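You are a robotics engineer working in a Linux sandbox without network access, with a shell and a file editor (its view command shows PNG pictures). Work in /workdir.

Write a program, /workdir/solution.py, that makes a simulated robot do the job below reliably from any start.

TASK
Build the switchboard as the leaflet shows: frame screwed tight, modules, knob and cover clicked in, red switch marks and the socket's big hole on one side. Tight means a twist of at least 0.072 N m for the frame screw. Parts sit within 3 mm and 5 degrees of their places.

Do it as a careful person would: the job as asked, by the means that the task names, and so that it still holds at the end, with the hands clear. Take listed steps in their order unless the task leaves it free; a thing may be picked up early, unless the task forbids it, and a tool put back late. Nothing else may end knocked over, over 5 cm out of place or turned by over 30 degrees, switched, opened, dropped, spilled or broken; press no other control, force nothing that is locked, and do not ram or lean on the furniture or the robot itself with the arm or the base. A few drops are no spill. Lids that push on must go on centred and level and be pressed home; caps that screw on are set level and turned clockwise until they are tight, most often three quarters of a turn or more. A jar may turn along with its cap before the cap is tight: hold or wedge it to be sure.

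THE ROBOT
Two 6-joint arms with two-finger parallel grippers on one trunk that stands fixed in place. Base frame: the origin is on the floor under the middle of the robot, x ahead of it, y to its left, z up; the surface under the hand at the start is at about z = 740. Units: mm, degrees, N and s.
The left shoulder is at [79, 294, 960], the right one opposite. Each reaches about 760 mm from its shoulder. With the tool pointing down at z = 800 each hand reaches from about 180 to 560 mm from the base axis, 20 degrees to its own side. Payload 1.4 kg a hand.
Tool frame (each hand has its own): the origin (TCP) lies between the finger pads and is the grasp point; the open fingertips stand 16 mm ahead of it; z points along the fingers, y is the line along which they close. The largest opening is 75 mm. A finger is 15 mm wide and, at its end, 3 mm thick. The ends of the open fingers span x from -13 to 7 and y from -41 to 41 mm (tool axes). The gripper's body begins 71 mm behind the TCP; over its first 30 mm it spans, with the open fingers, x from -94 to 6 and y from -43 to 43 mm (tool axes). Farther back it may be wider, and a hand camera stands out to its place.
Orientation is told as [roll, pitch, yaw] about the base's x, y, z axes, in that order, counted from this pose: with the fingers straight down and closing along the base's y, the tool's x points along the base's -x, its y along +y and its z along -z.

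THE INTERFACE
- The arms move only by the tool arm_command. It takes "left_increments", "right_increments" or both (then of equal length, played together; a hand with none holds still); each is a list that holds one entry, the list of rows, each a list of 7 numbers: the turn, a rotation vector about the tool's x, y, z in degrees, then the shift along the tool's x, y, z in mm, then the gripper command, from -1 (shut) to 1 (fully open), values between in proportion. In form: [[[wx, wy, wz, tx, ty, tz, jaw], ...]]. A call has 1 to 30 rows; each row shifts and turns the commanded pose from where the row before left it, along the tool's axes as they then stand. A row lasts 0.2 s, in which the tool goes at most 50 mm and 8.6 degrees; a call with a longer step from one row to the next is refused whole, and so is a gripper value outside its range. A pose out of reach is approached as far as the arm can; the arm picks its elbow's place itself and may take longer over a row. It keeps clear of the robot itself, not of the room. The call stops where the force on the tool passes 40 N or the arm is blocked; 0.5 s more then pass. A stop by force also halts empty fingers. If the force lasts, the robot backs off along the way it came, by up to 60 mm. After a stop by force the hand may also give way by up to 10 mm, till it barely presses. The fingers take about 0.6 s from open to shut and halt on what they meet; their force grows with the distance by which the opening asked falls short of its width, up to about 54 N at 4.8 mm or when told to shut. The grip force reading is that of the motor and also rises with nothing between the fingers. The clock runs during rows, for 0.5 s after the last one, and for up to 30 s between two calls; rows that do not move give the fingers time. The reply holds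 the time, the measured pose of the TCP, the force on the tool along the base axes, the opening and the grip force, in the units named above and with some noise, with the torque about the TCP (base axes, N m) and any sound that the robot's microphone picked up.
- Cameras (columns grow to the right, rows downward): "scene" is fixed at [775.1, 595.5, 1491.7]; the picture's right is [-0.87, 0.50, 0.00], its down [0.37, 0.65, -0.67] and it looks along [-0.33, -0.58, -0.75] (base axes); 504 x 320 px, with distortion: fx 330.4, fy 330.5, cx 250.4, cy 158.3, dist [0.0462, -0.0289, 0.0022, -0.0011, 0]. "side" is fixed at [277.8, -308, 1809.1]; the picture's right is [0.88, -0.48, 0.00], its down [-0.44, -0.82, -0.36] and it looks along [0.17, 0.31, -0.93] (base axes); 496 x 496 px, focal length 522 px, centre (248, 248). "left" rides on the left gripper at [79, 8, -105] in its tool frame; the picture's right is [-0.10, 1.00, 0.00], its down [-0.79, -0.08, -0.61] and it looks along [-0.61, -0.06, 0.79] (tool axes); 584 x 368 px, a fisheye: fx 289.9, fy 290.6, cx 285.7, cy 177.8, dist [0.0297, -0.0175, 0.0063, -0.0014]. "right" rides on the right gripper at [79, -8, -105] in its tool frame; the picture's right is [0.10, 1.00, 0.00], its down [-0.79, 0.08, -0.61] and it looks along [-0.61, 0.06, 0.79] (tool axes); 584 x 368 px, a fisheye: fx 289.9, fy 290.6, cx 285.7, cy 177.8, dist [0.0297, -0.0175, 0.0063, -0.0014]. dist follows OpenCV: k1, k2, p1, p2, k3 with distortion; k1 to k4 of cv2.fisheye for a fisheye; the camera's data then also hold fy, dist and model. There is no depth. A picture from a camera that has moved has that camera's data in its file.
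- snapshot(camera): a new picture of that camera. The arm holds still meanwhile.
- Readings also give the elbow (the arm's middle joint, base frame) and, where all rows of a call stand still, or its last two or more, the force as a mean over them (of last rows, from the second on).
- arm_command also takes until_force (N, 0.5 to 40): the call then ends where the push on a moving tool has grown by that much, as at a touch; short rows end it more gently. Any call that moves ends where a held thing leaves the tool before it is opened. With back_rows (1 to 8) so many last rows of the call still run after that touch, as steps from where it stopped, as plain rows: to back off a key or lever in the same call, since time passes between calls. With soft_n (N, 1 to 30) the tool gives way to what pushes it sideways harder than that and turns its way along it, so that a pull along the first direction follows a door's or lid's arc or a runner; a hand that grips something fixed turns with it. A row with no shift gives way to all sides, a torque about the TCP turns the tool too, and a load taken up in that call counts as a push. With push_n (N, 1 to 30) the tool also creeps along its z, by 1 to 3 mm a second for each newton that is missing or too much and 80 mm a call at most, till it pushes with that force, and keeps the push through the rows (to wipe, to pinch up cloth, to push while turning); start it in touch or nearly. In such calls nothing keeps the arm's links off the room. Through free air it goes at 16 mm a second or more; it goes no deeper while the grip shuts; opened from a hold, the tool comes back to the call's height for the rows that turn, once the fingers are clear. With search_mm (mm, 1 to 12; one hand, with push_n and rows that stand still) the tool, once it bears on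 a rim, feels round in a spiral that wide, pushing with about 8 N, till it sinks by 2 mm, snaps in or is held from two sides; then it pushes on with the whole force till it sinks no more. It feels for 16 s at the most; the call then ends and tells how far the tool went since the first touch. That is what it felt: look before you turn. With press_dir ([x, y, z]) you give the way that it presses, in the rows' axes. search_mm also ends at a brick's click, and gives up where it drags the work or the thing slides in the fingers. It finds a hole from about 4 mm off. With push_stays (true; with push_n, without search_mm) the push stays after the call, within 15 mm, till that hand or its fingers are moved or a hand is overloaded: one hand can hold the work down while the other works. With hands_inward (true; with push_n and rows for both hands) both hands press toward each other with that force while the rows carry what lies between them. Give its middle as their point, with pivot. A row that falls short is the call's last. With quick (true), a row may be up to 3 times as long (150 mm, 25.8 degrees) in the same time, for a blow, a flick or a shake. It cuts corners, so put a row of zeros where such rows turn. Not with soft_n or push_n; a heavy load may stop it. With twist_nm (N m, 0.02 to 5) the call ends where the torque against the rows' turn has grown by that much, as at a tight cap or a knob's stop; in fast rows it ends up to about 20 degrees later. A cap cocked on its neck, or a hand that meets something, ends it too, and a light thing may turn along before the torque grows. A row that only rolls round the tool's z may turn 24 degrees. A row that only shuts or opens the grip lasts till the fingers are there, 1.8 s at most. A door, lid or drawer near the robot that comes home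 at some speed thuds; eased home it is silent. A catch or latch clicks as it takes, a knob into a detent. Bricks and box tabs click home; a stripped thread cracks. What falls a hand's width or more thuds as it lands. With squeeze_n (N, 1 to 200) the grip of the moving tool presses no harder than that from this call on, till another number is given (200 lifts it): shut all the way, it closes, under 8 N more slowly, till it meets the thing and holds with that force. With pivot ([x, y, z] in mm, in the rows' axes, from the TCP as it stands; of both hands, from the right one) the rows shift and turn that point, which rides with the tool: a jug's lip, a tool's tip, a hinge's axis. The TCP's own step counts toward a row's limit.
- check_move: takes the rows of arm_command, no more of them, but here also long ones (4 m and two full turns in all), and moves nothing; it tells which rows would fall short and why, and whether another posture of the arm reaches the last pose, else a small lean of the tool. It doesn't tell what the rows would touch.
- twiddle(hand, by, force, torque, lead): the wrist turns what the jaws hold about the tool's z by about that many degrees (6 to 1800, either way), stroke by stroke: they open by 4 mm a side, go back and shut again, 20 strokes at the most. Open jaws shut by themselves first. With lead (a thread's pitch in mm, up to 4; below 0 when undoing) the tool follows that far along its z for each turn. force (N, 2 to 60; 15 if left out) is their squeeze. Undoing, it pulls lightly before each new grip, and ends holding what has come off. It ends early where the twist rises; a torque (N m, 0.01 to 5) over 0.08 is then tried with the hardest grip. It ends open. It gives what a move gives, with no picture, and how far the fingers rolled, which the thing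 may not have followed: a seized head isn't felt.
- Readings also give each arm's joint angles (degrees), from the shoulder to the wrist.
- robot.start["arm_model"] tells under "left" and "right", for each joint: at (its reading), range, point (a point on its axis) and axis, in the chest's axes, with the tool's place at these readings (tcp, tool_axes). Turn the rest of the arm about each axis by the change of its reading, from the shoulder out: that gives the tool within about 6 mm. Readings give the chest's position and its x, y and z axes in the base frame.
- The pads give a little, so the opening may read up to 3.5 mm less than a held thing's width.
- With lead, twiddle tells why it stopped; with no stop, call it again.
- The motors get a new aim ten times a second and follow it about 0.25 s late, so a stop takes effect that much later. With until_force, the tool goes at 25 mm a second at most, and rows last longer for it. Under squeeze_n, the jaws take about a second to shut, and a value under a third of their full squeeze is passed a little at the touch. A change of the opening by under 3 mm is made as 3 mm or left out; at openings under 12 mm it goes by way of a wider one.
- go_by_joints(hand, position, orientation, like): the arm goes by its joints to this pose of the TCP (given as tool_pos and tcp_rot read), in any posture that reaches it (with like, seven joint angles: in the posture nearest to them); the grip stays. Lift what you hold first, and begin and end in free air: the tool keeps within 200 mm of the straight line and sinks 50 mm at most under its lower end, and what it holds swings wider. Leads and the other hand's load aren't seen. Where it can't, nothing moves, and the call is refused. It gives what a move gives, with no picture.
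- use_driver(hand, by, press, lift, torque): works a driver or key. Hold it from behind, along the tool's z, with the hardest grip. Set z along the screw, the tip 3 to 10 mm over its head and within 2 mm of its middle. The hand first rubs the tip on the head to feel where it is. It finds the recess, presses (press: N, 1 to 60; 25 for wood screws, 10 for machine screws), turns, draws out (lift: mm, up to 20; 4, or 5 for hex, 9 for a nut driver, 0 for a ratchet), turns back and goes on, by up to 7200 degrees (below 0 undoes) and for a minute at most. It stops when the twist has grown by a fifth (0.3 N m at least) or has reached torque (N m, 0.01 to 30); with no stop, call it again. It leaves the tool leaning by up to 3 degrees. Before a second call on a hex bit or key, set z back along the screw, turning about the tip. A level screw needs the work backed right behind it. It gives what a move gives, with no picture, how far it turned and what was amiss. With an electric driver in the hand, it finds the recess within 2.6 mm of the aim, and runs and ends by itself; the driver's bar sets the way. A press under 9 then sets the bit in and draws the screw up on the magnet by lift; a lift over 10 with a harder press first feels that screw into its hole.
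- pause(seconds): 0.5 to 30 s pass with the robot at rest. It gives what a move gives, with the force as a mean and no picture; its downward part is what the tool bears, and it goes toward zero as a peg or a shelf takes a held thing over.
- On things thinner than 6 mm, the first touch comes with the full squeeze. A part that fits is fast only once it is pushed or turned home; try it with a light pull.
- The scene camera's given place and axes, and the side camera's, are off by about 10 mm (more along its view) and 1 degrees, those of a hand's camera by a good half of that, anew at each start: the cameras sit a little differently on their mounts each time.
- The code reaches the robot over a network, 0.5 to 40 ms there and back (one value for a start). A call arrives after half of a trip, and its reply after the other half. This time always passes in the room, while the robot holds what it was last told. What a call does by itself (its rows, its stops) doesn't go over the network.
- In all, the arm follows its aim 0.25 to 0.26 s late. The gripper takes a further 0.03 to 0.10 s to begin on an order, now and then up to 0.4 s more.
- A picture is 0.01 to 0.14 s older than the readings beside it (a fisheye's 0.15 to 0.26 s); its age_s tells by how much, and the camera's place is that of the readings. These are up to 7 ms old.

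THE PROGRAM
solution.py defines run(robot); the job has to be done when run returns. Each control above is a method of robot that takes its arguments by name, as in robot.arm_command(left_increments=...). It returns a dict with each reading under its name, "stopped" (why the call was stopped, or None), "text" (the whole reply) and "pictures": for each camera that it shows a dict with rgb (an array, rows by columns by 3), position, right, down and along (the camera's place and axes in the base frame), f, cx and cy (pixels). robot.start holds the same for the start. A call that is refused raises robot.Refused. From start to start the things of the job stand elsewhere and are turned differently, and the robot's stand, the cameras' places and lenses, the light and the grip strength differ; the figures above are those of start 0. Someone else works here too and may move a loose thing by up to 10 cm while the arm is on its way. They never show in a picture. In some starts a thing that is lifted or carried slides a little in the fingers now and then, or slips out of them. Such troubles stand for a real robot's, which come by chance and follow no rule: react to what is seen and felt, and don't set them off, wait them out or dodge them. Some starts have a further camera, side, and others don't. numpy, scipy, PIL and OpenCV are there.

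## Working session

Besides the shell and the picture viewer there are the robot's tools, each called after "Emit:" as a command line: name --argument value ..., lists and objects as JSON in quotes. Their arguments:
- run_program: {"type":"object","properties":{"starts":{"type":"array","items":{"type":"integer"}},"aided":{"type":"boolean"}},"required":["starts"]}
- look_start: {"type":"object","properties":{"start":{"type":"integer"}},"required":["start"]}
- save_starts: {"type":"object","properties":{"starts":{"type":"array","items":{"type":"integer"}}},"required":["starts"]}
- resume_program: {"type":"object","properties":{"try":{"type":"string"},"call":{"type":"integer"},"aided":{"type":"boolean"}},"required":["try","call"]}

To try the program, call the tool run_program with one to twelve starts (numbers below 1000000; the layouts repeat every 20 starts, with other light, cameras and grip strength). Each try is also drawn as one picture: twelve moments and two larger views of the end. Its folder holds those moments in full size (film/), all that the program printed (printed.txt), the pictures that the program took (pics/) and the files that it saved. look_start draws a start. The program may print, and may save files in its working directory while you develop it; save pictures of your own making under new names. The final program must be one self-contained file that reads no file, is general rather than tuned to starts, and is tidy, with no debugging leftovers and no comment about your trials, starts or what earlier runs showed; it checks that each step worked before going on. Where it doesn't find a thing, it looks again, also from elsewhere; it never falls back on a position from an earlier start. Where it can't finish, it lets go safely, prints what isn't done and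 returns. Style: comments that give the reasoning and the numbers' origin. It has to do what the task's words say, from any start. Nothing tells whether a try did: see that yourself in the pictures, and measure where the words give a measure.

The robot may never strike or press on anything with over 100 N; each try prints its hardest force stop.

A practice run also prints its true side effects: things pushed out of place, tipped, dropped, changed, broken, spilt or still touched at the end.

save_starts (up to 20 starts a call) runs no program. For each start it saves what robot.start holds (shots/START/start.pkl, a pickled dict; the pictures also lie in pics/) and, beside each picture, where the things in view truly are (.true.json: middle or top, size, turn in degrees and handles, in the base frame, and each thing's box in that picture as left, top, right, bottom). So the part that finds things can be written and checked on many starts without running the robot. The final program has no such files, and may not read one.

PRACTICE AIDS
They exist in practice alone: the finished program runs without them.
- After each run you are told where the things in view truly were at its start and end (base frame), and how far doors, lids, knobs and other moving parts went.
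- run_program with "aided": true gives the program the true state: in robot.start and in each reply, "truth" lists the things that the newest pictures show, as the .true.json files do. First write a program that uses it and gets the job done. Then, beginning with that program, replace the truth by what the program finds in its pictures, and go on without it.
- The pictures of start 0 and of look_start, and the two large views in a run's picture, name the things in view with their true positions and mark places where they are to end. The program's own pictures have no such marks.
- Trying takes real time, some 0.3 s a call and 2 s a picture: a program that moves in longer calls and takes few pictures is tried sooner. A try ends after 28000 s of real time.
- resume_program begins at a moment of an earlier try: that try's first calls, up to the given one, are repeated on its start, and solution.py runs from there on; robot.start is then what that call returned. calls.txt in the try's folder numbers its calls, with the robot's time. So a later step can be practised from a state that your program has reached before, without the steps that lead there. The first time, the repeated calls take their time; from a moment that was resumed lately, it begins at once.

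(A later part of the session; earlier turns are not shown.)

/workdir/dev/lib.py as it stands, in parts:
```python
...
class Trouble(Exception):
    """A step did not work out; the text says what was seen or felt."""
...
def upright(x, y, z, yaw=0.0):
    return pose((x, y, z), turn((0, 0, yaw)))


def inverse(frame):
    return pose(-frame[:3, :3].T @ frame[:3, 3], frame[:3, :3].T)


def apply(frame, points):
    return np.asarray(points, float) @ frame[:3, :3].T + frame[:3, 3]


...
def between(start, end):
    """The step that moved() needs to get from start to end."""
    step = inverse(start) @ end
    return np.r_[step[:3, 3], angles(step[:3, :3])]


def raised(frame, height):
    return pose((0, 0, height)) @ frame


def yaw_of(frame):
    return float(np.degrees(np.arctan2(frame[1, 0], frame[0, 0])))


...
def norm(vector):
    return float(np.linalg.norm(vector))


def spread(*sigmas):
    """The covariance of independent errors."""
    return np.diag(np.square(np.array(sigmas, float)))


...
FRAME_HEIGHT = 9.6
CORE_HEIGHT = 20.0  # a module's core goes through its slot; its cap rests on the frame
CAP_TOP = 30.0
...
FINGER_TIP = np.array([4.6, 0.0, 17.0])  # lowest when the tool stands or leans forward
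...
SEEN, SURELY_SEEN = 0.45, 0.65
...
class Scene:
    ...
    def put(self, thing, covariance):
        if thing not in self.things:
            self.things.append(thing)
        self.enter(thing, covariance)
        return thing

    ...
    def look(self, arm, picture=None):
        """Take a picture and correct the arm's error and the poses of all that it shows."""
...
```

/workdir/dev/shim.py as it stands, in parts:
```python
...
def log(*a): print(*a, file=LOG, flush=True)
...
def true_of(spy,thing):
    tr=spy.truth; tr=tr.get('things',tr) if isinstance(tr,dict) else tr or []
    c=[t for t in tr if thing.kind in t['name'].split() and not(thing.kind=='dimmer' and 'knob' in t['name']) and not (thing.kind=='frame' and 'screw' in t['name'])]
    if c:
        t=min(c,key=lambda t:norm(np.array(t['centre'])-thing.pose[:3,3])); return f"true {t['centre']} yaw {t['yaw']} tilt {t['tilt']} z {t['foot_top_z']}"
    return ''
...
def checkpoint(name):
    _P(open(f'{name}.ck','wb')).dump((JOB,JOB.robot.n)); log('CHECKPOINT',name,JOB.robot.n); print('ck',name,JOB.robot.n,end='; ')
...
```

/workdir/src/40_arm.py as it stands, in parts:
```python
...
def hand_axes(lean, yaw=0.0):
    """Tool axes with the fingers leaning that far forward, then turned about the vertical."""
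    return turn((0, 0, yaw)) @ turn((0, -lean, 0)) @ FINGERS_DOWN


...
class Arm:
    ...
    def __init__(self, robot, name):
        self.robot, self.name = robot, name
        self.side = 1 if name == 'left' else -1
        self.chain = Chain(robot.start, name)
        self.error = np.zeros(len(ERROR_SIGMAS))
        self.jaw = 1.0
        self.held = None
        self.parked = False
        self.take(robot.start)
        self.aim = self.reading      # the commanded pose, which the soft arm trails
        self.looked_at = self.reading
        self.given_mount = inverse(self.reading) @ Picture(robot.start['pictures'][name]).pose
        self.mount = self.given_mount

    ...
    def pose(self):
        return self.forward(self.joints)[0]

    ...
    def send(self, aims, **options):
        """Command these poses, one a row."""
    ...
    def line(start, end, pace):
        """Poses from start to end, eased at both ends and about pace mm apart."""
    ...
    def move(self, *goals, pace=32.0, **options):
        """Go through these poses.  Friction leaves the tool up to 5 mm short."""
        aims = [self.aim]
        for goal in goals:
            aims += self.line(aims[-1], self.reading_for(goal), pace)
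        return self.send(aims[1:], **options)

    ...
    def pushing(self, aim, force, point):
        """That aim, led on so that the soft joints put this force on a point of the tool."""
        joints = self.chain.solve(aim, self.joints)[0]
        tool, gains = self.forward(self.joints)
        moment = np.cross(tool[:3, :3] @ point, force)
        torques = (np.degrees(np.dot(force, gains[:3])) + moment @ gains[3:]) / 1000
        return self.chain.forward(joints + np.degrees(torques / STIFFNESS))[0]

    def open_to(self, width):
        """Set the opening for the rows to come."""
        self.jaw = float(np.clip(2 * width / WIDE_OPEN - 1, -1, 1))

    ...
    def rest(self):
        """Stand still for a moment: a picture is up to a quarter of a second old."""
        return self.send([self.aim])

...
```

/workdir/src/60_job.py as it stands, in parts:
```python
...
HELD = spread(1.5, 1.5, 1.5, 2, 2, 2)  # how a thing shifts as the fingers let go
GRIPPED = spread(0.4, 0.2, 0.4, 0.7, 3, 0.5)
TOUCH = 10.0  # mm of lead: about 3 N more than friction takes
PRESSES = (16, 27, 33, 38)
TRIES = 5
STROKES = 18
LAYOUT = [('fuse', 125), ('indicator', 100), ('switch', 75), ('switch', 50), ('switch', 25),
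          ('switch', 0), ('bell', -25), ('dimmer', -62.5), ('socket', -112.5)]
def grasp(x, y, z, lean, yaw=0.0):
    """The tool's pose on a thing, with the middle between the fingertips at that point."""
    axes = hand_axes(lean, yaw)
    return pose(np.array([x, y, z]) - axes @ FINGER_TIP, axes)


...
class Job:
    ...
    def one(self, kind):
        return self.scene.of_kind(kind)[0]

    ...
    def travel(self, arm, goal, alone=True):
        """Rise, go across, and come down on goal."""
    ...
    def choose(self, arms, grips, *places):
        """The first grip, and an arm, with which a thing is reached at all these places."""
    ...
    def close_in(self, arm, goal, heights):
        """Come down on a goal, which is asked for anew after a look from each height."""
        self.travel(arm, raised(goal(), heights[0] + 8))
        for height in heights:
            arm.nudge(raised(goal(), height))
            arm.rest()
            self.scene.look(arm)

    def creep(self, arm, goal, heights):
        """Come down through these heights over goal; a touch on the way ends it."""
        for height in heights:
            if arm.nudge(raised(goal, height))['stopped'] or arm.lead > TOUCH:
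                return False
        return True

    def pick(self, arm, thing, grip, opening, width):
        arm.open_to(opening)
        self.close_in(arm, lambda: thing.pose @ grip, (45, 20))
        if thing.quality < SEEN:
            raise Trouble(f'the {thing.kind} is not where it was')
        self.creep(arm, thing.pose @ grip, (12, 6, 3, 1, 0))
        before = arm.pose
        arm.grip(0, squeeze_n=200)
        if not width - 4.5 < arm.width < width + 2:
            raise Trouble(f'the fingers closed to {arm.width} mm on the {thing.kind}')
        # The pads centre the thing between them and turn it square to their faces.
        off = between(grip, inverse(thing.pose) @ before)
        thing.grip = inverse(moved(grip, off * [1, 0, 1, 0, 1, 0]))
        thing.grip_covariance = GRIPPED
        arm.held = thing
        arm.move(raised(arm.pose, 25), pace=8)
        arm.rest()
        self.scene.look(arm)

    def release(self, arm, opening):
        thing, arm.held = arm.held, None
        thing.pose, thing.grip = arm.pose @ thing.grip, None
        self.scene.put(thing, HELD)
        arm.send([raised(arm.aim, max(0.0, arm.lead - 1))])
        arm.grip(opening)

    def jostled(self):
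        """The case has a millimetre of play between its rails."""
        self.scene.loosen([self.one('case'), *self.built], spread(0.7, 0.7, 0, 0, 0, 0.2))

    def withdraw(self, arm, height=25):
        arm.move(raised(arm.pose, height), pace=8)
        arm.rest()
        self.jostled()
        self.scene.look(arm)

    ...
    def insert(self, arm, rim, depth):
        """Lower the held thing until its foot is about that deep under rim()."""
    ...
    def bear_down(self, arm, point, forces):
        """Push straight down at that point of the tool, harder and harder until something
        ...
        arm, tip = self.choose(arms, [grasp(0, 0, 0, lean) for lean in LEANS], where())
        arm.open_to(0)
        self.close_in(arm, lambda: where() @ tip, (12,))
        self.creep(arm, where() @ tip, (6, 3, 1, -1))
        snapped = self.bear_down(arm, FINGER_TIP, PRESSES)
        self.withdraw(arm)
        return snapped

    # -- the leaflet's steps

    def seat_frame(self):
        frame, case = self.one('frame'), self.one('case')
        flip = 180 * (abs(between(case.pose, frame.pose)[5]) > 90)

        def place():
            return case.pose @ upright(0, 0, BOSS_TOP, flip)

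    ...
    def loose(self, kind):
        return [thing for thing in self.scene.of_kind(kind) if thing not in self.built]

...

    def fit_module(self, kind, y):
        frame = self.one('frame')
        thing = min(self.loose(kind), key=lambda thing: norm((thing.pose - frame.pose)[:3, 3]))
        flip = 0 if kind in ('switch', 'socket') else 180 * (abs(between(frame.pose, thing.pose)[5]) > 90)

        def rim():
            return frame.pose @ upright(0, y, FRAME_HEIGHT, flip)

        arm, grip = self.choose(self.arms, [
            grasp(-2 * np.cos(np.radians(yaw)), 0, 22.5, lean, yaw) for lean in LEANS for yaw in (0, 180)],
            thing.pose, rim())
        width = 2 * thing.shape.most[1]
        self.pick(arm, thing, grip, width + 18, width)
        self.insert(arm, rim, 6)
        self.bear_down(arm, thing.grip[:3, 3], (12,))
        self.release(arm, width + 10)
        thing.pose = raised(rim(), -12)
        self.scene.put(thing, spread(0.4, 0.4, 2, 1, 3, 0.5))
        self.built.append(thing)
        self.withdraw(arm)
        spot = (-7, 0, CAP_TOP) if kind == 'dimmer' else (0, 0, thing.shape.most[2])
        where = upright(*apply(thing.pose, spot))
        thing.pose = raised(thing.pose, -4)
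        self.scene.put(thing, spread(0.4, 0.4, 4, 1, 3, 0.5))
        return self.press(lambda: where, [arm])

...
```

```bash
cd /workdir && cat dev/x.py dev/shim.py b.sh build.sh dev/lg.sh dev/v.py dev/fake.py; ls runs
```

```text
RESUME='023_start2/m2.ck'
def bear_down(self, arm, point, forces):
    start, snapped = raised(arm.aim, max(0.0, arm.lead - 3)), False
    first, last = apply(arm.pose, point), 0
    if len(forces)>1: forces=(6,10,14,17,20,23,26,28,30)
    else: forces=(6,10,13)
    for force in forces:
        gone = apply(arm.pose, point) - first
        start = pose(-0.7 * gone * [1, 1, 0]) @ start
        base = raised(start, gone[2] - 0.3 * (force - last)); last=force
        aims = arm.line(arm.aim, arm.pushing(base, (0, 0, -force), point), 8)
        reply = arm.send(aims + aims[-1:] * 2)
        snapped = 'snap' in reply['text']
        arm.picture(); log('     F',force,true_of(arm.robot,arm.held or self.built[-1]))
        if reply['stopped']: return snapped
        if snapped: break
    arm.send(arm.line(arm.aim, raised(base, 0.3*force), 16))
    return snapped
Job.bear_down=bear_down
def steps(job):
    for k,(kind,y) in enumerate(LAYOUT):
        if k not in (3,4): continue
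        log('RESULT',kind,job.fit_module(kind,y)); checkpoint(f'm{k}')
# ---- dev shim: logging, overlays, checkpoints -------------------------------------------
import os, pickle, sys, io, time, traceback
np.set_printoptions(precision=1, suppress=True, linewidth=220)
exec(open('/workdir/dev/viz.py').read())
LOG = open('log.txt', 'w'); os.makedirs('dbg', exist_ok=True)
def log(*a): print(*a, file=LOG, flush=True)
class Spy:
    def __init__(s, robot): s.r=robot; s.start=robot.start; s.Refused=robot.Refused; s.n=0; s.truth=None
    def __getattr__(s, name):
        f=getattr(s.r,name)
        def g(**kw):
            s.n+=1; r=f(**kw); s.last=r
            if r.get('truth'): s.truth=r['truth']
            if name not in ('arm_command','snapshot'): log(s.n,name,kw,'->',' | '.join(l for l in r['text'].split('\n') if not l.startswith(('left','right','chest'))))
            else:
                ex=[l for l in r['text'].split('\n') if l and not l.startswith(('left','right','chest','time_s','truth','stops so far')) ] if name=='arm_command' else []
                if ex: log(s.n,'   TEXT',' | '.join(ex)[:400])
            return r
        return g
def true_of(spy,thing):
    tr=spy.truth; tr=tr.get('things',tr) if isinstance(tr,dict) else tr or []
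    c=[t for t in tr if thing.kind in t['name'].split() and not(thing.kind=='dimmer' and 'knob' in t['name']) and not (thing.kind=='frame' and 'screw' in t['name'])]
    if c:
        t=min(c,key=lambda t:norm(np.array(t['centre'])-thing.pose[:3,3])); return f"true {t['centre']} yaw {t['yaw']} tilt {t['tilt']} z {t['foot_top_z']}"
    return ''
def rel(scene,T):
    "pose in the true world's frame, by way of the case"
    c=scene.of_kind('case'); T=(upright(470,-75,748)@inverse(c[0].pose) if c else np.eye(4))@T
    return T
def show(T): return f'{T[:3,3]}{angles(T[:3,:3])}'
_send,_nudge,_look=Arm.send,Arm.nudge,Scene.look
def send(self,aims,**o):
    sent=aims[-1]; r=_send(self,aims,**o)
    T=rel(JOB.scene,self.pose); miss=''
    if getattr(self,'_goal',None) is not None:
        G=self._goal; P=self.pose; miss=f'miss {P[:3,3]-G[:3,3]}{angles(P[:3,:3]@G[:3,:3].T)}'; self._goal=None
    log(self.robot.n,self.name[0],len(aims),f'tip {apply(T,FINGER_TIP)} lag {sent[:3,3]-self.reading[:3,3]} F {self.force} Tz {r[self.name+"_wrist_torque"][2]} w {self.width} g {r[self.name+"_finger_force"]}',miss,o or '')
    DATA.append((self.robot.n,self.name,self.chain.solve(sent,self.joints)[0],self.joints,self.chain.forward(self.joints)[1],self.force,np.array(r[self.name+'_wrist_torque']),all(norm(between(aims[0],x))<.01 for x in aims)))
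    return r
DATA=[]
def nudge(self,goal,*a,**o): self._goal=goal; return _nudge(self,goal,*a,**o)
def look(self,arm,picture=None):
    b=arm.pose; old={t:t.pose for t in self.things}; g=arm.held.grip if arm.held else None
    P=_look(self,arm,picture); n=arm.robot.n
    log(n,'LOOK',arm.name,between(b,arm.pose),' '.join(f'{t.kind[:3]}:{t.quality:.1f}' for t in self.things if t.quality>0))
    for t in self.things:
        if t is arm.held: log('     held',t.kind,'%.2f'%t.quality,'dgrip',between(g,t.grip),show(rel(self,t.pose)),true_of(arm.robot,t))
        elif t.grip is None and norm(between(old[t],t.pose)[:5])>0.8: log('     moved',t.kind,between(old[t],t.pose),show(rel(self,t.pose)),true_of(arm.robot,t))
    keep=Picture.__new__(Picture); keep.__dict__={k:v for k,v in P.__dict__.items() if k not in('image','soft')}
    pickle.dump((keep.__dict__,[(t.kind,t.pose) for t in self.things]),open(f'dbg/{n:04d}.pkl','wb'))
    return P
Arm.send,Arm.nudge,Scene.look=send,nudge,look
class _P(pickle.Pickler):
    def persistent_id(s,o):
        if isinstance(o,Spy): return ('spy',0)
        if isinstance(o,Shape): return ('shape',[k for k,v in SHAPES.items() if v is o][0])
        if isinstance(o,type) and o.__name__ in ('Job','Arm','Scene','Thing','Chain','Picture') : return ('class',o.__name__)
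def checkpoint(name):
    _P(open(f'{name}.ck','wb')).dump((JOB,JOB.robot.n)); log('CHECKPOINT',name,JOB.robot.n); print('ck',name,JOB.robot.n,end='; ')
def restore(spy,path):
    class U(pickle.Unpickler):
        def persistent_load(s,p): return spy if p[0]=='spy' else SHAPES[p[1]] if p[0]=='shape' else globals()[p[1]]
    job,spy.n=U(open(path,'rb')).load(); return job
def run(robot):
    global JOB
    spy=Spy(robot); t0=time.time()
    JOB=restore(spy,'/workdir/runs/'+RESUME) if RESUME else Job(spy)
    try: steps(JOB)
    except Exception: s=traceback.format_exc(); log(s); print(s[-500:])
    pickle.dump(DATA,open('data.pkl','wb')); print('real %.0f s'%(time.time()-t0))
#!/bin/bash
# dev build + dry run
cd /workdir; ./build.sh dev/shim.py dev/x.py; OMP_NUM_THREADS=1 python3 dev/fake.py 0
#!/bin/bash
# build.sh [extra dev files]: concatenates src/ (+ dev files) into solution.py and lib.py
cd /workdir; cat src/*.py > dev/lib.py; cat src/*.py "$@" > solution.py
#!/bin/bash
# lg.sh RUN from to [cols]: compact log
awk -v a=$2 -v b=$3 '{ if ($1 ~ /^[0-9]+$/) n=$1; if (n>=a && n<=b) print }' /workdir/runs/$1/log.txt | grep -vE "TEXT stops so far: [0-9]+(, the hardest at [0-9]+ N)?$" | sed -E 's/\] [a-z]{3}:[0-9].*/]/; s/ +/ /g; s/\[ /[/g; s/ \]/]/g; s/ Tz [-0-9.]+//; s/ tip//; s/\{.squeeze_n.: 200\}//; s/ g [0-9.]+//; s/(miss \[[^]]*\]).*/\1/' | cut -c1-${4:-170}
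"v.py RUN scale cols [box=x0,y0,x1,y1] [raw] n n n : overlays of the looks -> m.png"
import sys,pickle,glob; sys.path.insert(0,'/workdir/dev')
from lib import *; from show import sheet
exec(open('/workdir/dev/viz.py').read())
def load(run,n):
    d,th=pickle.load(open(glob.glob(f'/workdir/runs/{run}*/dbg/{n:04d}.pkl')[0],'rb')); P=Picture.__new__(Picture); P.__dict__=d
    P.image=cv2.GaussianBlur(P.rgb.astype(np.float32),(0,0),.6)@OPPONENTS.T; P.soft=cv2.GaussianBlur(P.image,(0,0),1.3)
    return P,[Thing(k,p) for k,p in th]
if __name__=='__main__':
    run,sc,cols,*a=sys.argv[1:]; box=None; raw=False; ims=[]; lab=[]
    for x in a:
        if x.startswith('box='):
            x0,y0,x1,y1=map(int,x[4:].split(',')); box=(584-x1,368-y1,584-x0,368-y0)   # given in the upright picture
        elif x in('raw','fit'): raw=x=='raw'
        elif ':' in x: run=x[:-1]
        else:
            P,T=load(run,int(x)); ims.append(overlay(P,[] if raw else T,float(sc),box,0.7)); lab.append(x)
    sheet(ims,'/workdir/m.png',int(cols),lab)
"offline kinematic stand-in: python3 dev/fake.py [start]"
import sys,pickle,runpy,os,numpy as np
sys.path.insert(0,'/workdir/dev')
import lib
from scipy.spatial.transform import Rotation
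class Fake:
    class Refused(Exception): pass
    def __init__(s,n):
        s.start=pickle.load(open(f'/workdir/shots/{n}/start.pkl','rb')); s.r={k:v for k,v in s.start.items() if k!='pictures'}; s.r.setdefault('text',''); s.r.setdefault('stopped',None)
        s.arms={a:lib.Arm(s,a) for a in ('left','right')}; s.t=0
    def arm_command(s,**kw):
        for a,A in s.arms.items():
            rows=kw.get(a+'_increments')
            if not rows: continue
            T=A.reading; q=A.joints; assert len(rows[0])<=30
            for r in rows[0]:
                assert np.linalg.norm(r[:3])<=8.6 and np.linalg.norm(r[3:6])<=50,r
                T=lib.moved(T,np.r_[r[3:6],r[:3]]); q,e=A.chain.solve(T,q)
                if e>1: print('SHORT',a,T[:3,3],e)
            s.r=dict(s.r); s.r[a+'_tool_pos']=T[:3,3]; s.r[a+'_tcp_rot']=Rotation.from_matrix(T[:3,:3]@lib.FINGERS_DOWN).as_euler('xyz',degrees=True)
            s.r[a+'_joint angles']=np.insert(q,2,0); s.r[a+'_grip_width']=(r[6]+1)*37.5 if r[6]>-1 else getattr(s,'w',0); A.take(s.r)
        return s.r
    def snapshot(s,camera): return dict(pictures=s.start['pictures'],text='')
    def pause(s,seconds): return s.r
    def twiddle(s,**k): return s.r
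if __name__=='__main__':
    os.chdir('/tmp'); G={'__name__':'sol'}; exec(compile(open('/workdir/solution.py').read(),'/workdir/solution.py','exec'),G)
    from s4 import TRUE
    def look(self,arm,picture=None):
        for t in self.things: t.quality=0.9
        if arm.held: self.carry_along(arm,arm.pose)
        return picture or arm.picture()
    def case(self,arm,p):
        for k,x,y,z in TRUE: self.put(G['Thing'](k,lib.upright(x,y,z)),lib.spread(1,1,1,1,1,1))
    _pick=G['Job'].pick
    def pick(self,arm,thing,grip,opening,width): F.w=width-1; return _pick(self,arm,thing,grip,opening,width)
    G['Job'].pick=pick
    G['_look']=look; G['Scene'].search_case=case; G['fit_mount']=lambda p,m:m
    F=Fake(int(sys.argv[1]) if sys.argv[1:] else 0)
    if G.get('RESUME'):
        j=G['restore'](G['Spy'](F),'/workdir/runs/'+G['RESUME'])
        for a in j.arms: F.r={**F.r,**{k:v for k,v in a.reply.items() if k.startswith(a.name)}}; F.arms[a.name].chain=a.chain; F.arms[a.name].take(F.r)
    G['run'](F); print('fake ok')
002_start0
003_start0
004_start0
004_start1
004_start2
005_start3
006_start3
007_start3
008_start3
009_start0
009_start10
009_start13
009_start14
009_start17
009_start18
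009_start2
009_start4
009_start5
009_start7
010_start0
010_start10
010_start13
010_start17
010_start2
010_start5
011_start0
012_start0
013_start0
014_start0
015_start0
016_start0
017_start0
018_start0
019_start0
020_start0
021_start0
022_start0
022_start2
022_start5
023_start2
024_start2
```

View /workdir/start0/pics/000_side.png

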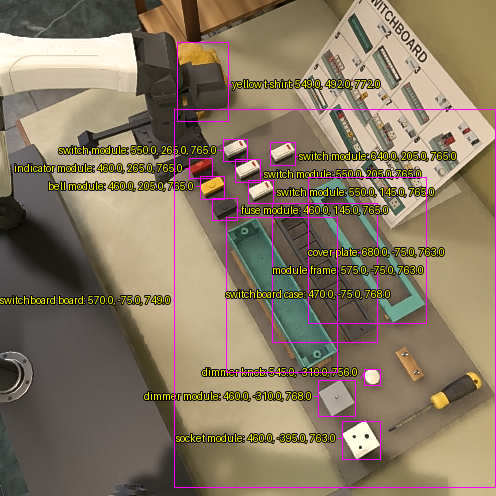

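```bash
cd /workdir && dev/lg.sh 024_start2 660 812 190 | head -150; ls runs/024_start2
```

```text
660 l 7 [549.8 206.9 825.6] lag [-0.9 -2.1 -2.1] F [3.6 -2. 0.3] w 42.1 
661 l 3 [550. 205.2 814.6] lag [-2.1 -2.5 -1.3] F [-4.1 0.9 0.3] w 42.1 miss [1.3 0.4 -0.9]
662 l 1 [550. 205.2 814.7] lag [-2.1 -2.5 -1.4] F [-4.4 0.5 -0.1] w 42.1 
663 LOOK left [0.1 0.1 -0.8 -0. -0.1 0.]
664 l 6 [549.4 204.2 794.2] lag [-2.6 -2. -5.1] F [0. 0.5 1.6] w 42.1 miss [0.5 -0.6 3.8]
665 l 1 [549.3 204.2 794.2] lag [-2.5 -2. -5.1] F [1. -0.6 0.8] w 42.1 
666 LOOK left [-0.4 0.4 0.2 0.1 -0. 0.]
667 l 3 [548.5 205.3 781.3] lag [-2.4 -2.5 -3.9] F [2.9 -0.9 1.] w 42.1 miss [-0.1 0.5 -1.2]
668 l 1 [548.8 204.5 776.6] lag [-2.5 -2.2 -4.] F [1. -0.7 1.2] w 42.1 miss [0.1 -0.3 0.1]
669 l 1 [547.3 205.5 771.2] lag [-1.3 -2.8 -1.8] F [-2.2 0.2 1.9] w 42.1 miss [-1.2 0.7 -2.3]
670 l 1 [549.1 204.6 771.9] lag [-1.7 -2.5 -2.2] F [-0.4 0.4 -0.3] w 42.1 miss [0.5 -0.3 0.4]
671 l 1 [548.9 204.1 767.3] lag [-1.8 -1.7 1.] F [-5.3 1.4 0.2] w 42.1 miss [0.1 -0.8 -3.2]
672 l 3 [548.3 204.6 767.9] lag [-1.3 -2.2 0.4] F [-0.2 -0.4 -0.7] w 23.2 
673 l 4 [547.2 206. 787.6] lag [1. -1.5 5.3] F [-2.9 1. -1.9] w 23.2 
674 l 1 [547.1 205.8 787.3] lag [1.1 -1.3 5.6] F [-0.6 -1.2 -0.4] w 23.2 
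675 LOOK left [0.2 -0.4 0.3 -0. -0. 0.]
 held switch 0.78 dgrip [0.2 -0. 0.1 -0.1 -0.2 0.1] [548.7 205.6 767.7][0.5 0.3 0.2] true [548.0, 205.0, 785.0] yaw -90.0 tilt 1 z [767.0, 802.0]
676 l 2 [546.1 206.4 832.7] lag [0.6 -0.9 6.8] F [-0.7 -0.6 -1.3] w 23.2 
677 l 8 [469.7 -23. 842.5] lag [-1.4 -2.1 0.5] F [-2.9 2.3 0.5] w 23.2 
678 l 2 [468.2 -25.7 836.4] lag [-1.2 -1.5 -0.9] F [-0.2 0.1 -0.1] w 23.2 miss [-0.2 -0.6 1.4]
679 l 1 [468.3 -25.6 836.5] lag [-1.3 -1.6 -1.] F [-1.9 1.1 0.2] w 23.2 
680 LOOK left [-0.2 0.8 0.1 0.1 0. -0.]
 held switch 0.66 dgrip [0. -0. 0. -0. -0. 0.] [470.3 -24.9 817.2][-0. 0.2 0.] true [469.0, -24.0, 834.0] yaw -90.0 tilt 1 z [817.0, 852.0]
681 l 3 [468.4 -25.5 825.2] lag [-1.3 -1.3 -3.2] F [0.2 -0.1 0.1] w 23.2 miss [0. -0.3 2.2]
682 l 1 [468.6 -25.6 824.5] lag [-1.5 -1.2 -2.5] F [-0.1 1.1 0.2] w 23.2 
683 LOOK left [0.2 0.1 0. -0. -0. 0.]
 held switch 0.76 dgrip [-0. -0. -0.1 0. 0.2 0.] [470.3 -25.6 805.][-0.1 0.3 0.1] true [469.0, -25.0, 822.0] yaw -90.0 tilt 1 z [805.0, 840.0]
684 l 2 [467.8 -24.5 816.3] lag [-1.1 -1.8 -0.7] F [-3.3 3.3 -0.3] w 23.2 miss [-0.4 0.6 -1.8]
685 l 1 [467.9 -24.8 816.2] lag [-0.6 -2.1 -1.3] F [-0.9 -0.2 -0.4] w 23.2 miss [-0.4 0.3 0.6]
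686 l 1 [469.3 -24.8 813.9] lag [-1.5 -2.4 -1.1] F [6.2 -5.6 0.] w 23.2 miss [1. 0.3 -0.2]
687 l 1 [469. -25.8 812.8] lag [-2.2 -1.7 -1.3] F [0.9 -0.3 0.7] w 23.2 miss [0.6 -0.7 0.2]
688 l 1 [468.5 -26. 809.8] lag [-2.4 -0.8 -0.] F [2.8 -1.1 1.3] w 23.2 miss [0.1 -0.8 -1.3]
689 l 1 [468.7 -25.6 808.3] lag [-2.7 -0.3 1.2] F [2.7 -2.6 0.2] w 23.2 miss [0.3 -0.5 -1.3]
690 l 1 [468.7 -25.4 808.2] lag [-3. -0. 1.1] F [-0.8 0.4 0.2] w 23.2 miss [0.3 -0.3 0.1]
691 l 1 [469.1 -24.8 808.2] lag [-3.7 -0.4 -0.5] F [-2.6 2.7 -0.6] w 23.2 miss [0.7 0.3 1.6]
692 l 1 [469. -24.9 808.1] lag [-3.6 -0.2 -0.4] F [-1.9 1.5 -0.7] w 23.2 
693 l 1 [469.2 -24.9 808.4] lag [-4.4 -0.4 -0.7] F [5.3 -4.6 0.9] w 23.2 miss [0.8 0.1 0.3]
695 l 60 [468.7 -25. 804.4] lag [-7.3 2.1 -5.3] F [0.4 -0.2 1.5] w 23.2 
696 l 1 [468.7 -25. 804.7] lag [-7.6 2.1 -3.5] F [3.8 -3.7 1.7] w 23.2 miss [0.4 -0. -1.9]
697 l 1 [469.6 -23.9 805.2] lag [-8.9 0.9 -2.1] F [10.5 -8.8 1.3] w 23.2 miss [1.2 1.1 -1.4]
698 l 1 [468.1 -25.7 804.5] lag [-8.6 1.5 -1.5] F [2.9 -2.7 0.2] w 23.2 miss [-0.3 -0.6 -0.6]
699 l 6 [467.3 -25.1 802.4] lag [-21.4 10.8 -25.4] F [1.6 -1.2 6.9] w 23.2 
 F 6 true [470.0, -25.0, 802.0] yaw -90.0 tilt 0 z [784.0, 819.0]
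701 l 5 [466.4 -25.1 800.4] lag [-29.7 17.8 -40.2] F [2.6 -1.5 9.5] w 23.2 
 F 10 true [470.0, -25.0, 800.0] yaw -90.0 tilt 0 z [783.0, 818.0]
703 l 4 [466.4 -25. 799.6] lag [-35.7 22.5 -52.2] F [-2.4 1.9 12.] w 23.2 
 F 13 true [470.0, -25.0, 800.0] yaw -90.0 tilt 0 z [783.0, 818.0]
705 l 5 [468.1 -25.3 802.8] lag [-6.9 0.2 -0.9] F [-2. 1.5 -2.2] w 23.2 
706 l 1 [468.2 -25.2 802.5] lag [-7. 0.2 -0.6] F [-2.7 3.8 -1.] w 23.2 
707 l 3 [469.8 -28.7 804.1] lag [-8.5 3.5 -2.3] F [0.9 -0.6 0.6] w 34.2 
708 l 4 [468.6 -27.9 823.3] lag [1.1 -0.7 5.8] F [2.9 -3.1 -0.3] w 34.2 
709 l 1 [468.5 -27.9 823.1] lag [1.3 -0.6 6.] F [2. -2.5 0.8] w 34.2 
710 LOOK left [0.5 -0.3 0. 0. -0. 0.1]
 moved switch [-0.2 0.2 3.8 0.2 -0.3 0.1] [470.3 -25.3 783.5][0.2 -0.1 0.1] true [470.0, -25.0, 800.0] yaw -90.0 tilt 0 z [783.0, 818.0]
711 l 1 [471.4 -22.4 833.2] lag [-1.4 -2.9 4.] F [4.8 -2.3 -0.2] w 0.0 
712 l 2 [470.3 -26.3 829.8] lag [-1.4 -2. 3.3] F [8.6 -8. 1.] w 0.0 miss [-0. -0.9 0.6]
713 l 1 [470.3 -25.9 829.1] lag [-1.5 -2.2 4.] F [2.4 -2.1 0.3] w 0.0 
714 LOOK left [-0.3 0.4 0.1 -0. 0. -0.]
 moved switch [-0. -0.1 4.1 0.1 -0.2 0.1] [470.2 -25.2 783.7][0.3 -0.3 0.3] true [470.0, -25.0, 800.0] yaw -90.0 tilt 0 z [783.0, 818.0]
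715 l 2 [470.1 -25.5 824.8] lag [-1.3 -2. 2.3] F [1.8 -0.9 0.9] w 0.0 miss [-0.1 -0.2 1.7]
716 l 1 [472.6 -24.8 823.1] lag [-3.5 -2.6 -0.7] F [-0.5 0.3 1.4] w 0.0 miss [2.3 0.4 2.9]
717 l 2 [470. -25.9 820.2] lag [-3.3 -2.1 -2.8] F [-4.8 5.7 -0.2] w 0.0 miss [-0.3 -0.5 2.1]
718 l 1 [469.2 -25.4 816.6] lag [-2.3 -1.9 -3.2] F [-6. 6.4 1.1] w 0.0 miss [-1.1 -0.1 0.5]
719 l 7 [467.8 -24.7 813.3] lag [-16.4 8.1 -27.2] F [0.1 1.5 5.2] w 0.0 
 F 6 true [469.0, -25.0, 798.0] yaw -90.0 tilt 3 z [779.0, 816.0]
721 l 5 [467.1 -24.5 809.8] lag [-25.2 14.8 -42.5] F [-1.2 2.2 9.7] w 0.0 
 F 10 true [470.0, -25.0, 795.0] yaw -90.0 tilt 4 z [777.0, 814.0]
723 l 5 [466.9 -24.4 808.] lag [-34.3 21.6 -59.4] F [-0.8 -0.1 15.1] w 0.0 
 F 14 true [470.0, -25.0, 795.0] yaw -90.0 tilt 4 z [776.0, 814.0]
725 l 4 [467.2 -23.9 807.] lag [-41.3 26.1 -70.9] F [-1.1 0.9 18.6] w 0.0 
 F 17 true [470.0, -25.0, 795.0] yaw -90.0 tilt 4 z [776.0, 814.0]
727 l 4 [467. -24.2 805.2] lag [-47.5 30.6 -80.9] F [-3.7 2.3 20.9] w 0.0 
 F 20 true [470.0, -25.0, 793.0] yaw -90.0 tilt 4 z [774.0, 812.0]
729 l 4 [466.3 -23.5 802.5] lag [-53.2 34.6 -90.4] F [-3.7 1.8 23.2] w 0.0 
 F 23 true [470.0, -25.0, 792.0] yaw -90.0 tilt 4 z [773.0, 811.0]
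731 TEXT heard: snap
731 l 4 [466.5 -22. 796.5] lag [-59.7 37.7 -97.2] F [-3.5 2.4 26.3] w 0.0 
 F 26 true [471.0, -25.0, 789.0] yaw -90.0 tilt 0 z [772.0, 806.0]
733 l 9 [476.2 -28.2 806.2] lag [-0.7 -4.3 0.] F [-10.1 8.5 -0.5] w 0.0 
734 l 4 [475.4 -26.3 824.6] lag [0.6 -1.8 6.7] F [-1. 1.4 -1.1] w 0.0 
735 l 1 [475.4 -26.3 824.5] lag [0.6 -1.7 6.8] F [-0.8 -0.3 -0.9] w 0.0 
736 LOOK left [0.7 -0.4 -0.3 0.1 0. 0.1]
RESULT switch True
CHECKPOINT m3 736
737 l 9 [639.6 204.2 825.] lag [-0.7 0.3 -1.9] F [-15.5 1.8 -0.8] w 42.0 
738 l 2 [639.6 204.5 815.7] lag [-1.5 0.2 -2.4] F [2. -1. 1.] w 42.0 miss [0.8 0.1 0.6]
739 l 1 [639.6 204.6 815.7] lag [-1.5 0. -2.4] F [1.1 -0.6 0.2] w 42.0 
740 LOOK left [-0.2 -0.9 -1.2 0.1 -0. 0.1]
741 l 6 [640.3 204. 790.4] lag [-3.1 0.4 -2.7] F [3.2 -0.4 0.5] w 42.0 miss [1.6 -0.4 0.3]
742 l 1 [640.2 204. 790.2] lag [-3. 0.4 -2.5] F [0.9 -0.5 0.7] w 42.0 
743 LOOK left [-0. -0.1 0.2 0. -0.1 0.]
744 l 2 [638.4 205.6 781.5] lag [-2.7 -0.9 -1.8] F [0.5 -1.3 0.2] w 42.0 miss [-0.3 1.2 -0.6]
745 l 2 [637.8 204.6 776.1] lag [-1.8 -1. -1.8] F [-4.9 1. 0.3] w 42.0 miss [-0.8 0.2 -0.]
746 l 1 [640.5 204.5 774.6] lag [-3.5 -1.2 -3.3] F [0.4 -0.1 0.5] w 42.0 miss [1.6 0. 1.4]
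747 l 1 [637.3 204.3 768.1] lag [-1.9 -1. -0.2] F [9.6 -1.4 -1.1] w 42.0 miss [-1.5 -0.1 -3.]
748 l 1 [637.6 205.5 768.2] lag [-0.8 -2. 1.8] F [-4.6 1.3 -0.6] w 42.0 miss [-1.2 1. -1.9]
749 l 3 [637.9 205.6 770.1] lag [-1.1 -2.1 -0.2] F [-3.8 1.1 -0.7] w 23.4 
750 l 4 [636.1 206.8 787.2] lag [1.5 -1.1 7.8] F [-11.3 2.1 -1.] w 23.2 
751 l 1 [637.3 206.9 789.] lag [0.4 -1.3 6.] F [-1.6 -0.1 -0.8] w 23.2 
752 LOOK left [0.1 -0.1 0. -0. -0.1 0.]
 held switch 0.66 dgrip [-0.6 -0.2 -1.4 -0.8 -0.2 0.5] [639.7 207.1 767.][0.4 0.2 0.9] true [639.0, 207.0, 784.0] yaw -90.0 tilt 2 z [766.0, 802.0]
753 l 2 [636.4 207.1 835.6] lag [0.7 -0.3 6.5] F [-10.4 2.1 -1.7] w 23.2 
754 l 10 [469.6 -48.5 844.9] lag [-1.9 -1.8 0.8] F [0.2 1.1 0.4] w 23.2 
755 l 2 [468.8 -50.4 838.9] lag [-2.9 -1.7 -0.5] F [7. -6. 1.3] w 23.2 miss [1.1 -0.1 1.2]
756 l 1 [468.9 -50.2 838.4] lag [-3. -1.9 -0.] F [1.9 -0.5 0.8] w 23.2 
757 LOOK left [-0.6 1.2 0.5 0.1 0.1 -0.]
 held switch 0.52 dgrip [-0.1 -0. -0.1 -0. 0.3 -0.1] [472. -48.7 816.3][-0. 0.5 -0.1] true [471.0, -49.0, 833.0] yaw -91.0 tilt 2 z [815.0, 851.0]
758 l 3 [466.9 -50.3 827.7] lag [-2.2 -1.9 -2.] F [0.4 -0.6 1.5] w 23.2 miss [-0.8 0.1 2.]
759 l 1 [466.9 -50.3 827.7] lag [-2.1 -2. -2.] F [0.8 -0.3 0.3] w 23.2 
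760 LOOK left [0. 0.1 0.1 -0. -0. -0.]
 held switch 0.44 dgrip [0. 0. 0. 0. 0. 0.] [469.4 -50.1 805.6][-0. 0.2 -0.2] true [469.0, -50.0, 823.0] yaw -91.0 tilt 2 z [805.0, 841.0]
761 l 2 [467.9 -50.8 820.8] lag [-2.3 -1.5 -2.1] F [-3.3 4.7 1.] w 23.2 miss [0.2 -0.5 0.1]
762 l 1 [467.2 -50.1 816.8] lag [-1.9 -1.8 -0.7] F [-4.4 4.2 -1.4] w 23.2 miss [-0.5 0.3 -1.5]
763 l 1 [467.2 -50.2 817.] lag [-1.5 -1.9 -0.9] F [-0.7 2.1 -1.2] w 23.2 miss [-0.5 0.2 0.2]
764 l 1 [466.9 -50.6 814.7] lag [-0.7 -1.5 -0.3] F [-6.3 9.3 -0.4] w 23.2 miss [-0.8 -0.3 -0.6]
765 l 1 [468.4 -48.8 813.6] lag [-1.5 -2.9 -0.1] F [-3.5 4.9 -0.2] w 23.2 miss [0.8 1.3 -0.2]
766 l 1 [468.5 -50.2 812.8] lag [-2.2 -3. -0.7] F [4.1 -2.9 0.8] w 23.2 miss [0.7 0. 0.5]
767 l 1 [469.2 -49.2 811.6] lag [-3.6 -4.1 -1.4] F [-0.6 0.6 1.1] w 23.2 miss [1.4 1. 0.8]
768 l 1 [468.3 -50. 811.2] lag [-4.1 -4.3 -3.4] F [-5.7 8. 1.1] w 23.2 miss [0.5 0.2 1.9]
769 l 1 [468.5 -50. 811.4] lag [-4.3 -4.4 -3.2] F [-2.1 3.5 0.6] w 23.2 
770 l 1 [468.2 -50.4 810.5] lag [-4.7 -4.3 -2.2] F [-0.1 1.6 1.8] w 23.2 miss [0.4 -0.1 -0.9]
772 l 60 [467.9 -50.1 806.9] lag [-8.9 -1.7 -6.8] F [0.2 0.2 0.9] w 23.2 
773 l 1 [467.9 -49.9 807.] lag [-9.2 -2. -4.5] F [-2.7 3.8 -0.3] w 23.2 miss [0.3 0.4 -2.3]
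774 l 1 [467.4 -50.4 807.4] lag [-8.9 -1.9 -2.6] F [-1.3 3.4 -0.7] w 23.2 miss [-0.2 -0.1 -1.9]
775 l 1 [467.5 -50.4 807.5] lag [-8.8 -1.8 -2.4] F [1.2 -0.4 0.1] w 23.2 miss [-0.1 -0.1 -0.3]
776 l 7 [466.5 -50.4 805.6] lag [-25.2 11.1 -30.2] F [1.1 1.5 6.8] w 23.2 
 F 6 true [470.0, -50.0, 802.0] yaw -90.0 tilt 1 z [784.0, 820.0]
778 l 5 [465.6 -50.1 800.3] lag [-35.8 19.6 -43.4] F [-0.6 -0.2 7.9] w 23.2 
 F 10 true [470.0, -50.0, 798.0] yaw -90.0 tilt 1 z [780.0, 816.0]
780 l 5 [465.3 -50.2 799.] lag [-43.1 25.8 -59.2] F [-0.8 -0.1 13.9] w 23.2 
 F 13 true [470.0, -50.0, 797.0] yaw -90.0 tilt 1 z [780.0, 815.0]
782 l 5 [468. -50.6 802.8] lag [-7. -2. -1.9] F [4.2 -4.6 -0.8] w 23.2 
783 l 1 [467.9 -50.5 802.4] lag [-6.9 -2.1 -0.6] F [2.5 -1.7 0.1] w 23.2 
784 l 3 [467.2 -54.4 803.3] lag [-6.2 1.5 -1.6] F [0.6 -0.7 -0.2] w 34.2 
785 l 4 [468.2 -52.3 822.2] lag [-1.1 -2. 6.2] F [-5.4 5.6 -2.2] w 34.2 
786 l 1 [468.1 -52.5 822.5] lag [-1. -1.7 5.8] F [-1. 0.4 -0.5] w 34.2 
787 LOOK left [0.8 -0.5 -0.3 0. -0. 0.]
 moved switch [-0.4 0.5 0.9 -0. -0.3 -0.] [470.2 -50.2 780.6][-0. -0.1 -0.] true [470.0, -50.0, 798.0] yaw -90.0 tilt 0 z [780.0, 815.0]
788 l 1 [470.1 -50.5 827.3] lag [-0. 0.5 6.9] F [0. -0.3 -0.6] w 0.0 
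789 l 1 [471. -50.7 828.8] lag [-0.9 1.1 4.2] F [3.2 -3.8 0.2] w 0.0 miss [0.8 -0.6 2.6]
790 l 1 [471. -50.6 828.7] lag [-0.9 1.1 4.3] F [2.5 -3.1 0.4] w 0.0 
791 LOOK left [0.5 -0.3 -0.4 0. 0. 0.1]
 moved switch [0. -0. 4.1 0.1 -0.1 -0.2] [470.3 -50.1 780.7][0.1 -0.2 -0.2] true [470.0, -50.0, 798.0] yaw -90.0 tilt 0 z [780.0, 815.0]
792 l 2 [468.9 -48.3 820.9] lag [0.3 -0.7 3.7] F [3.8 -3.4 0.7] w 0.0 miss [-1.2 1.8 0.7]
793 l 1 [470.8 -50.3 821.8] lag [-0.2 -0.5 -0.9] F [-6.1 5.3 -0.5] w 0.0 miss [0.5 -0.2 4.5]
794 l 2 [471.6 -51. 818.4] lag [-1.5 0.2 -4.] F [1.7 -1.7 1.2] w 0.0 miss [1.2 -0.8 3.1]
795 l 2 [470.7 -51.8 815.] lag [-2. 1.8 -5.8] F [5.8 -7.2 2.1] w 0.0 miss [0.4 -1.6 1.7]
796 l 7 [469.3 -50.1 811.3] lag [-18. 12.7 -29.6] F [-0.7 -0.1 5.7] w 0.0 
 F 6 true [470.0, -50.0, 796.0] yaw -90.0 tilt 1 z [778.0, 814.0]
798 l 6 [468.2 -50.7 809.4] lag [-27.9 20.7 -48.3] F [-2.8 1.8 10.1] w 0.0 
calls.txt
data.pkl
dbg
film
film.png
log.txt
m3.ck
m4.ck
pics
printed.txt
solution.py
```

```bash
cd /workdir && python3 - <<'EOF'
import re
p='src/40_arm.py'; s=open(p).read()
s=s.replace("""        self.aim = self.reading      # the commanded pose, which the soft arm trails
""","""        self.aim = self.reading      # the commanded pose, which the soft arm trails
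        self.adrift = False          # whether a stop has made the aim uncertain
""")
s=s.replace("""                self.aim = self.reading
                break
        return self.reply
""","""                self.aim, self.adrift = self.reading, True
                break
        return self.reply

    def rise(self, height):
        \"\"\"Go straight up into free air.  After a stop under load the tool springs back from its
        aim by a centimetre; here the aim is found again, as the tool trails it by some 6 mm.\"\"\"
        adrift, self.adrift = self.adrift, False
        self.move(raised(self.pose, height + 8 * adrift), pace=8)
        self.rest()
        if adrift:
            self.aim = raised(self.reading, 6)
""")
open(p,'w').write(s)
p='src/60_job.py'; s=open(p).read()
a=s.index("    def bear_down"); b=s.index("    # -- the leaflet's steps")
s=s[:a]+'''    def bear_down(self, arm, point, most):
        """Push straight down at that point of the tool, harder and harder until something
        snaps, and ease off again.  Returns whether it snapped."""
        start = base = raised(arm.aim, max(0.0, arm.lead - 3))
        first, last, snapped = apply(arm.pose, point), 0, False
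        for force in (force for force in PRESSES if force <= most):
            # The aim follows the tool as it sinks, and counters its drift to the side.
            gone = apply(arm.pose, point) - first
            start = pose(-0.7 * gone * [1, 1, 0]) @ start
            base = raised(start, gone[2])
            aim = arm.pushing(raised(base, -GIVE * (force - last)), (0, 0, -force), point)
            if norm((aim - arm.reading)[:3, 3]) > MOST_LEAD:
                break
            reply = arm.send(arm.line(arm.aim, aim, 8) + [aim, aim])
            last, snapped = force, 'snap' in reply['text']
            if reply['stopped']:
                return snapped
            if snapped:
                break
        reply = arm.send(arm.line(arm.aim, raised(base, GIVE * last), 16))
        return snapped or 'snap' in reply['text']

    def nearer_first(self, place):
        """The arms; the nearer one is the stiffer and presses the harder."""
        return sorted(self.arms, key=lambda arm: norm(place[:3, 3] - arm.chain.points[0]))

    def press(self, where, opening=0):
        """Press on where() with the fingertips.  Returns the arm and whether it snapped."""
        arm, tip = self.choose(self.nearer_first(where())[:1],
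                               [grasp(0, 0, 0, lean) for lean in LEANS], where())
        arm.open_to(opening)
        self.close_in(arm, lambda: where() @ tip, (12,))
        self.creep(arm, where() @ tip, (6, 3, 1, -1))
        return arm, self.bear_down(arm, FINGER_TIP, PRESSES[-1])

'''+s[b:]
s=s.replace("PRESSES = (16, 27, 33, 38)\n","""PRESSES = (6, 10, 14, 17, 20, 23, 26, 28, 30, 32)  # N; a push fit takes up to about 25
GIVE = 0.3  # mm a newton: how a latch and the arm's links yield
MOST_LEAD = 138.0  # mm; at about 150 the robot takes the arm for blocked
""")
s=s.replace("""        arm.move(raised(arm.pose, height), pace=8)
        arm.rest()
        self.jostled()
""","""        arm.rise(height)
        self.jostled()
""")
s=s.replace("""        arm.move(raised(arm.pose, 25), pace=8)
        arm.rest()
        self.scene.look(arm)
""","""        arm.rise(25)
        self.scene.look(arm)
""")
a=s.index("    def fit_module")
s=s[:a]+'''    def slot(self, y, thing):
        """Where a module's foot belongs.  Marks and big hole all face the frame's +x."""
        frame = self.one('frame').pose
        keyed = thing.kind in ('switch', 'socket')
        flip = 180 * (not keyed and abs(between(frame, thing.pose)[5]) > 90)
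        return frame @ upright(0, y, FRAME_HEIGHT - CORE_HEIGHT, flip)

    def set_module(self, kind, y):
        frame = self.one('frame')
        thing = min(self.loose(kind), key=lambda thing: norm((thing.pose - frame.pose)[:3, 3]))
        seat = inverse(frame.pose) @ self.slot(y, thing)

        def rim():
            return frame.pose @ seat @ pose((0, 0, CORE_HEIGHT))

        arm, grip = self.choose(self.nearer_first(thing.pose), [
            grasp(-2 * np.cos(np.radians(yaw)), 0, 22.5, lean, yaw)
            for lean in LEANS for yaw in (0, 180)], thing.pose, rim())
        width = 2 * thing.shape.most[1]
        self.pick(arm, thing, grip, width + 18, width)
        self.insert(arm, rim, 6)
        self.bear_down(arm, thing.grip[:3, 3], 17)
        self.release(arm, width + 10)
        thing.pose = raised(rim(), -12)
        self.scene.put(thing, ASKEW)
        self.built.append(thing)
        self.withdraw(arm)
        return thing

    def click_module(self, thing, y):
        top = CAP_TOP if thing.kind == 'dimmer' else thing.shape.most[2]
        for _ in range(TRIES):
            # A module that sits askew is pressed nearer to its high end.
            along = np.clip(4 * np.degrees(thing.pose[2, 0]), -14, 14)
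            spot = apply(inverse(self.one('frame').pose) @ thing.pose, (along, 0, top))
            arm, snapped = self.press(lambda: upright(*apply(self.one('frame').pose, spot)),
                                      14 * (thing.kind == 'dimmer'))
            thing.pose = raised(self.slot(y, thing), 1.5)
            self.scene.put(thing, ASKEW)
            self.withdraw(arm)
            off = between(self.slot(y, thing), thing.pose)
            if thing.quality >= SEEN and off[2] < 1.3 + snapped and norm(off[3:5]) < 2 + snapped:
                return
        raise Trouble(f'the {thing.kind} does not click in')

    def fit_knob(self):
        knob, dimmer = self.one('knob'), self.one('dimmer')
        yaw = yaw_of(knob.pose)

        def rim():
            return upright(*apply(dimmer.pose, (0, 0, 40.5)), yaw)

        arm, grip = self.choose(self.arms[::-1], [grasp(-2, 0, 3.5, lean, -yaw) for lean in LEANS],
                                knob.pose, rim())
        self.pick(arm, knob, grip, 46, 28)
        self.insert(arm, rim, 6)
        snapped = self.bear_down(arm, knob.grip[:3, 3], PRESSES[-1])
        self.release(arm, 40)
        self.built.append(knob)
        self.withdraw(arm)
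        return snapped
'''
s=s.replace("GRIPPED = ","ASKEW = spread(0.6, 0.4, 3, 1, 3, 0.5)  # a module that is part way in its slot\nGRIPPED = ")
open(p,'w').write(s)
EOF
cat > dev/x.py <<'EOF'
RESUME='024_start2/m4.ck'
def steps(job):
    for a in job.arms: a.adrift=False
    job.left.adrift=True; job.left.rise(15)
    for k,(kind,y) in enumerate(LAYOUT):
        if k<5: continue
        t=job.set_module(kind,y)
        try: job.click_module(t,y)
        except Trouble as e: log('TROUBLE',e)
        log('RESULT',kind,between(job.slot(y,t),t.pose),t.quality,true_of(job.robot,t)); checkpoint(f'm{k}')
    arm=job.right; arm.open_to(75)
    for p,lean,yaw in (((640,-215,800),35,0),((650,-262,790),35,25),((600,-130,800),35,0),((545,-310,800),10,0)):
        job.travel(arm,pose(p,hand_axes(lean,yaw))); arm.rest(); job.scene.look(arm)
    checkpoint('k0')
    log('KNOB',job.fit_knob(),true_of(job.robot,job.one('knob'))); checkpoint('knob')
EOF
./b.sh | tail -5
```

```text
    raise Trouble(f'the {self.name} arm does not reach {goal[:3, 3].round().tolist()}')
sol.Trouble: the left arm does not reach [499.0, -105.0, 837.0]

real 2 s
fake ok
```

```bash
cd /workdir && tail -22 /tmp/log.txt | cut -c1-200
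```

```text
  File "/workdir/solution.py", line 1477, in set_module
    self.pick(arm, thing, grip, width + 18, width)
    ~~~~~~~~~^^^^^^^^^^^^^^^^^^^^^^^^^^^^^^^^^^^^^
  File "/workdir/dev/fake.py", line 36, in pick
    def pick(self,arm,thing,grip,opening,width): F.w=width-1; return _pick(self,arm,thing,grip,opening,width)
                                                                     ~~~~~^^^^^^^^^^^^^^^^^^^^^^^^^^^^^^^^^^^
  File "/workdir/solution.py", line 1269, in pick
    self.close_in(arm, lambda: thing.pose @ grip, (45, 20))
    ~~~~~~~~~~~~~^^^^^^^^^^^^^^^^^^^^^^^^^^^^^^^^^^^^^^^^^^
  File "/workdir/solution.py", line 1254, in close_in
    self.travel(arm, raised(goal(), heights[0] + 8))
    ~~~~~~~~~~~^^^^^^^^^^^^^^^^^^^^^^^^^^^^^^^^^^^^^
  File "/workdir/solution.py", line 1198, in travel
    while way and not arm.move(way[0])['stopped']:
                      ~~~~~~~~^^^^^^^^
  File "/workdir/solution.py", line 753, in move
    aims += self.line(aims[-1], self.reading_for(goal), pace)
                                ~~~~~~~~~~~~~~~~^^^^^^
  File "/workdir/solution.py", line 711, in reading_for
    raise Trouble(f'the {self.name} arm does not reach {goal[:3, 3].round().tolist()}')
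sol.Trouble: the left arm does not reach [499.0, -105.0, 837.0]
```

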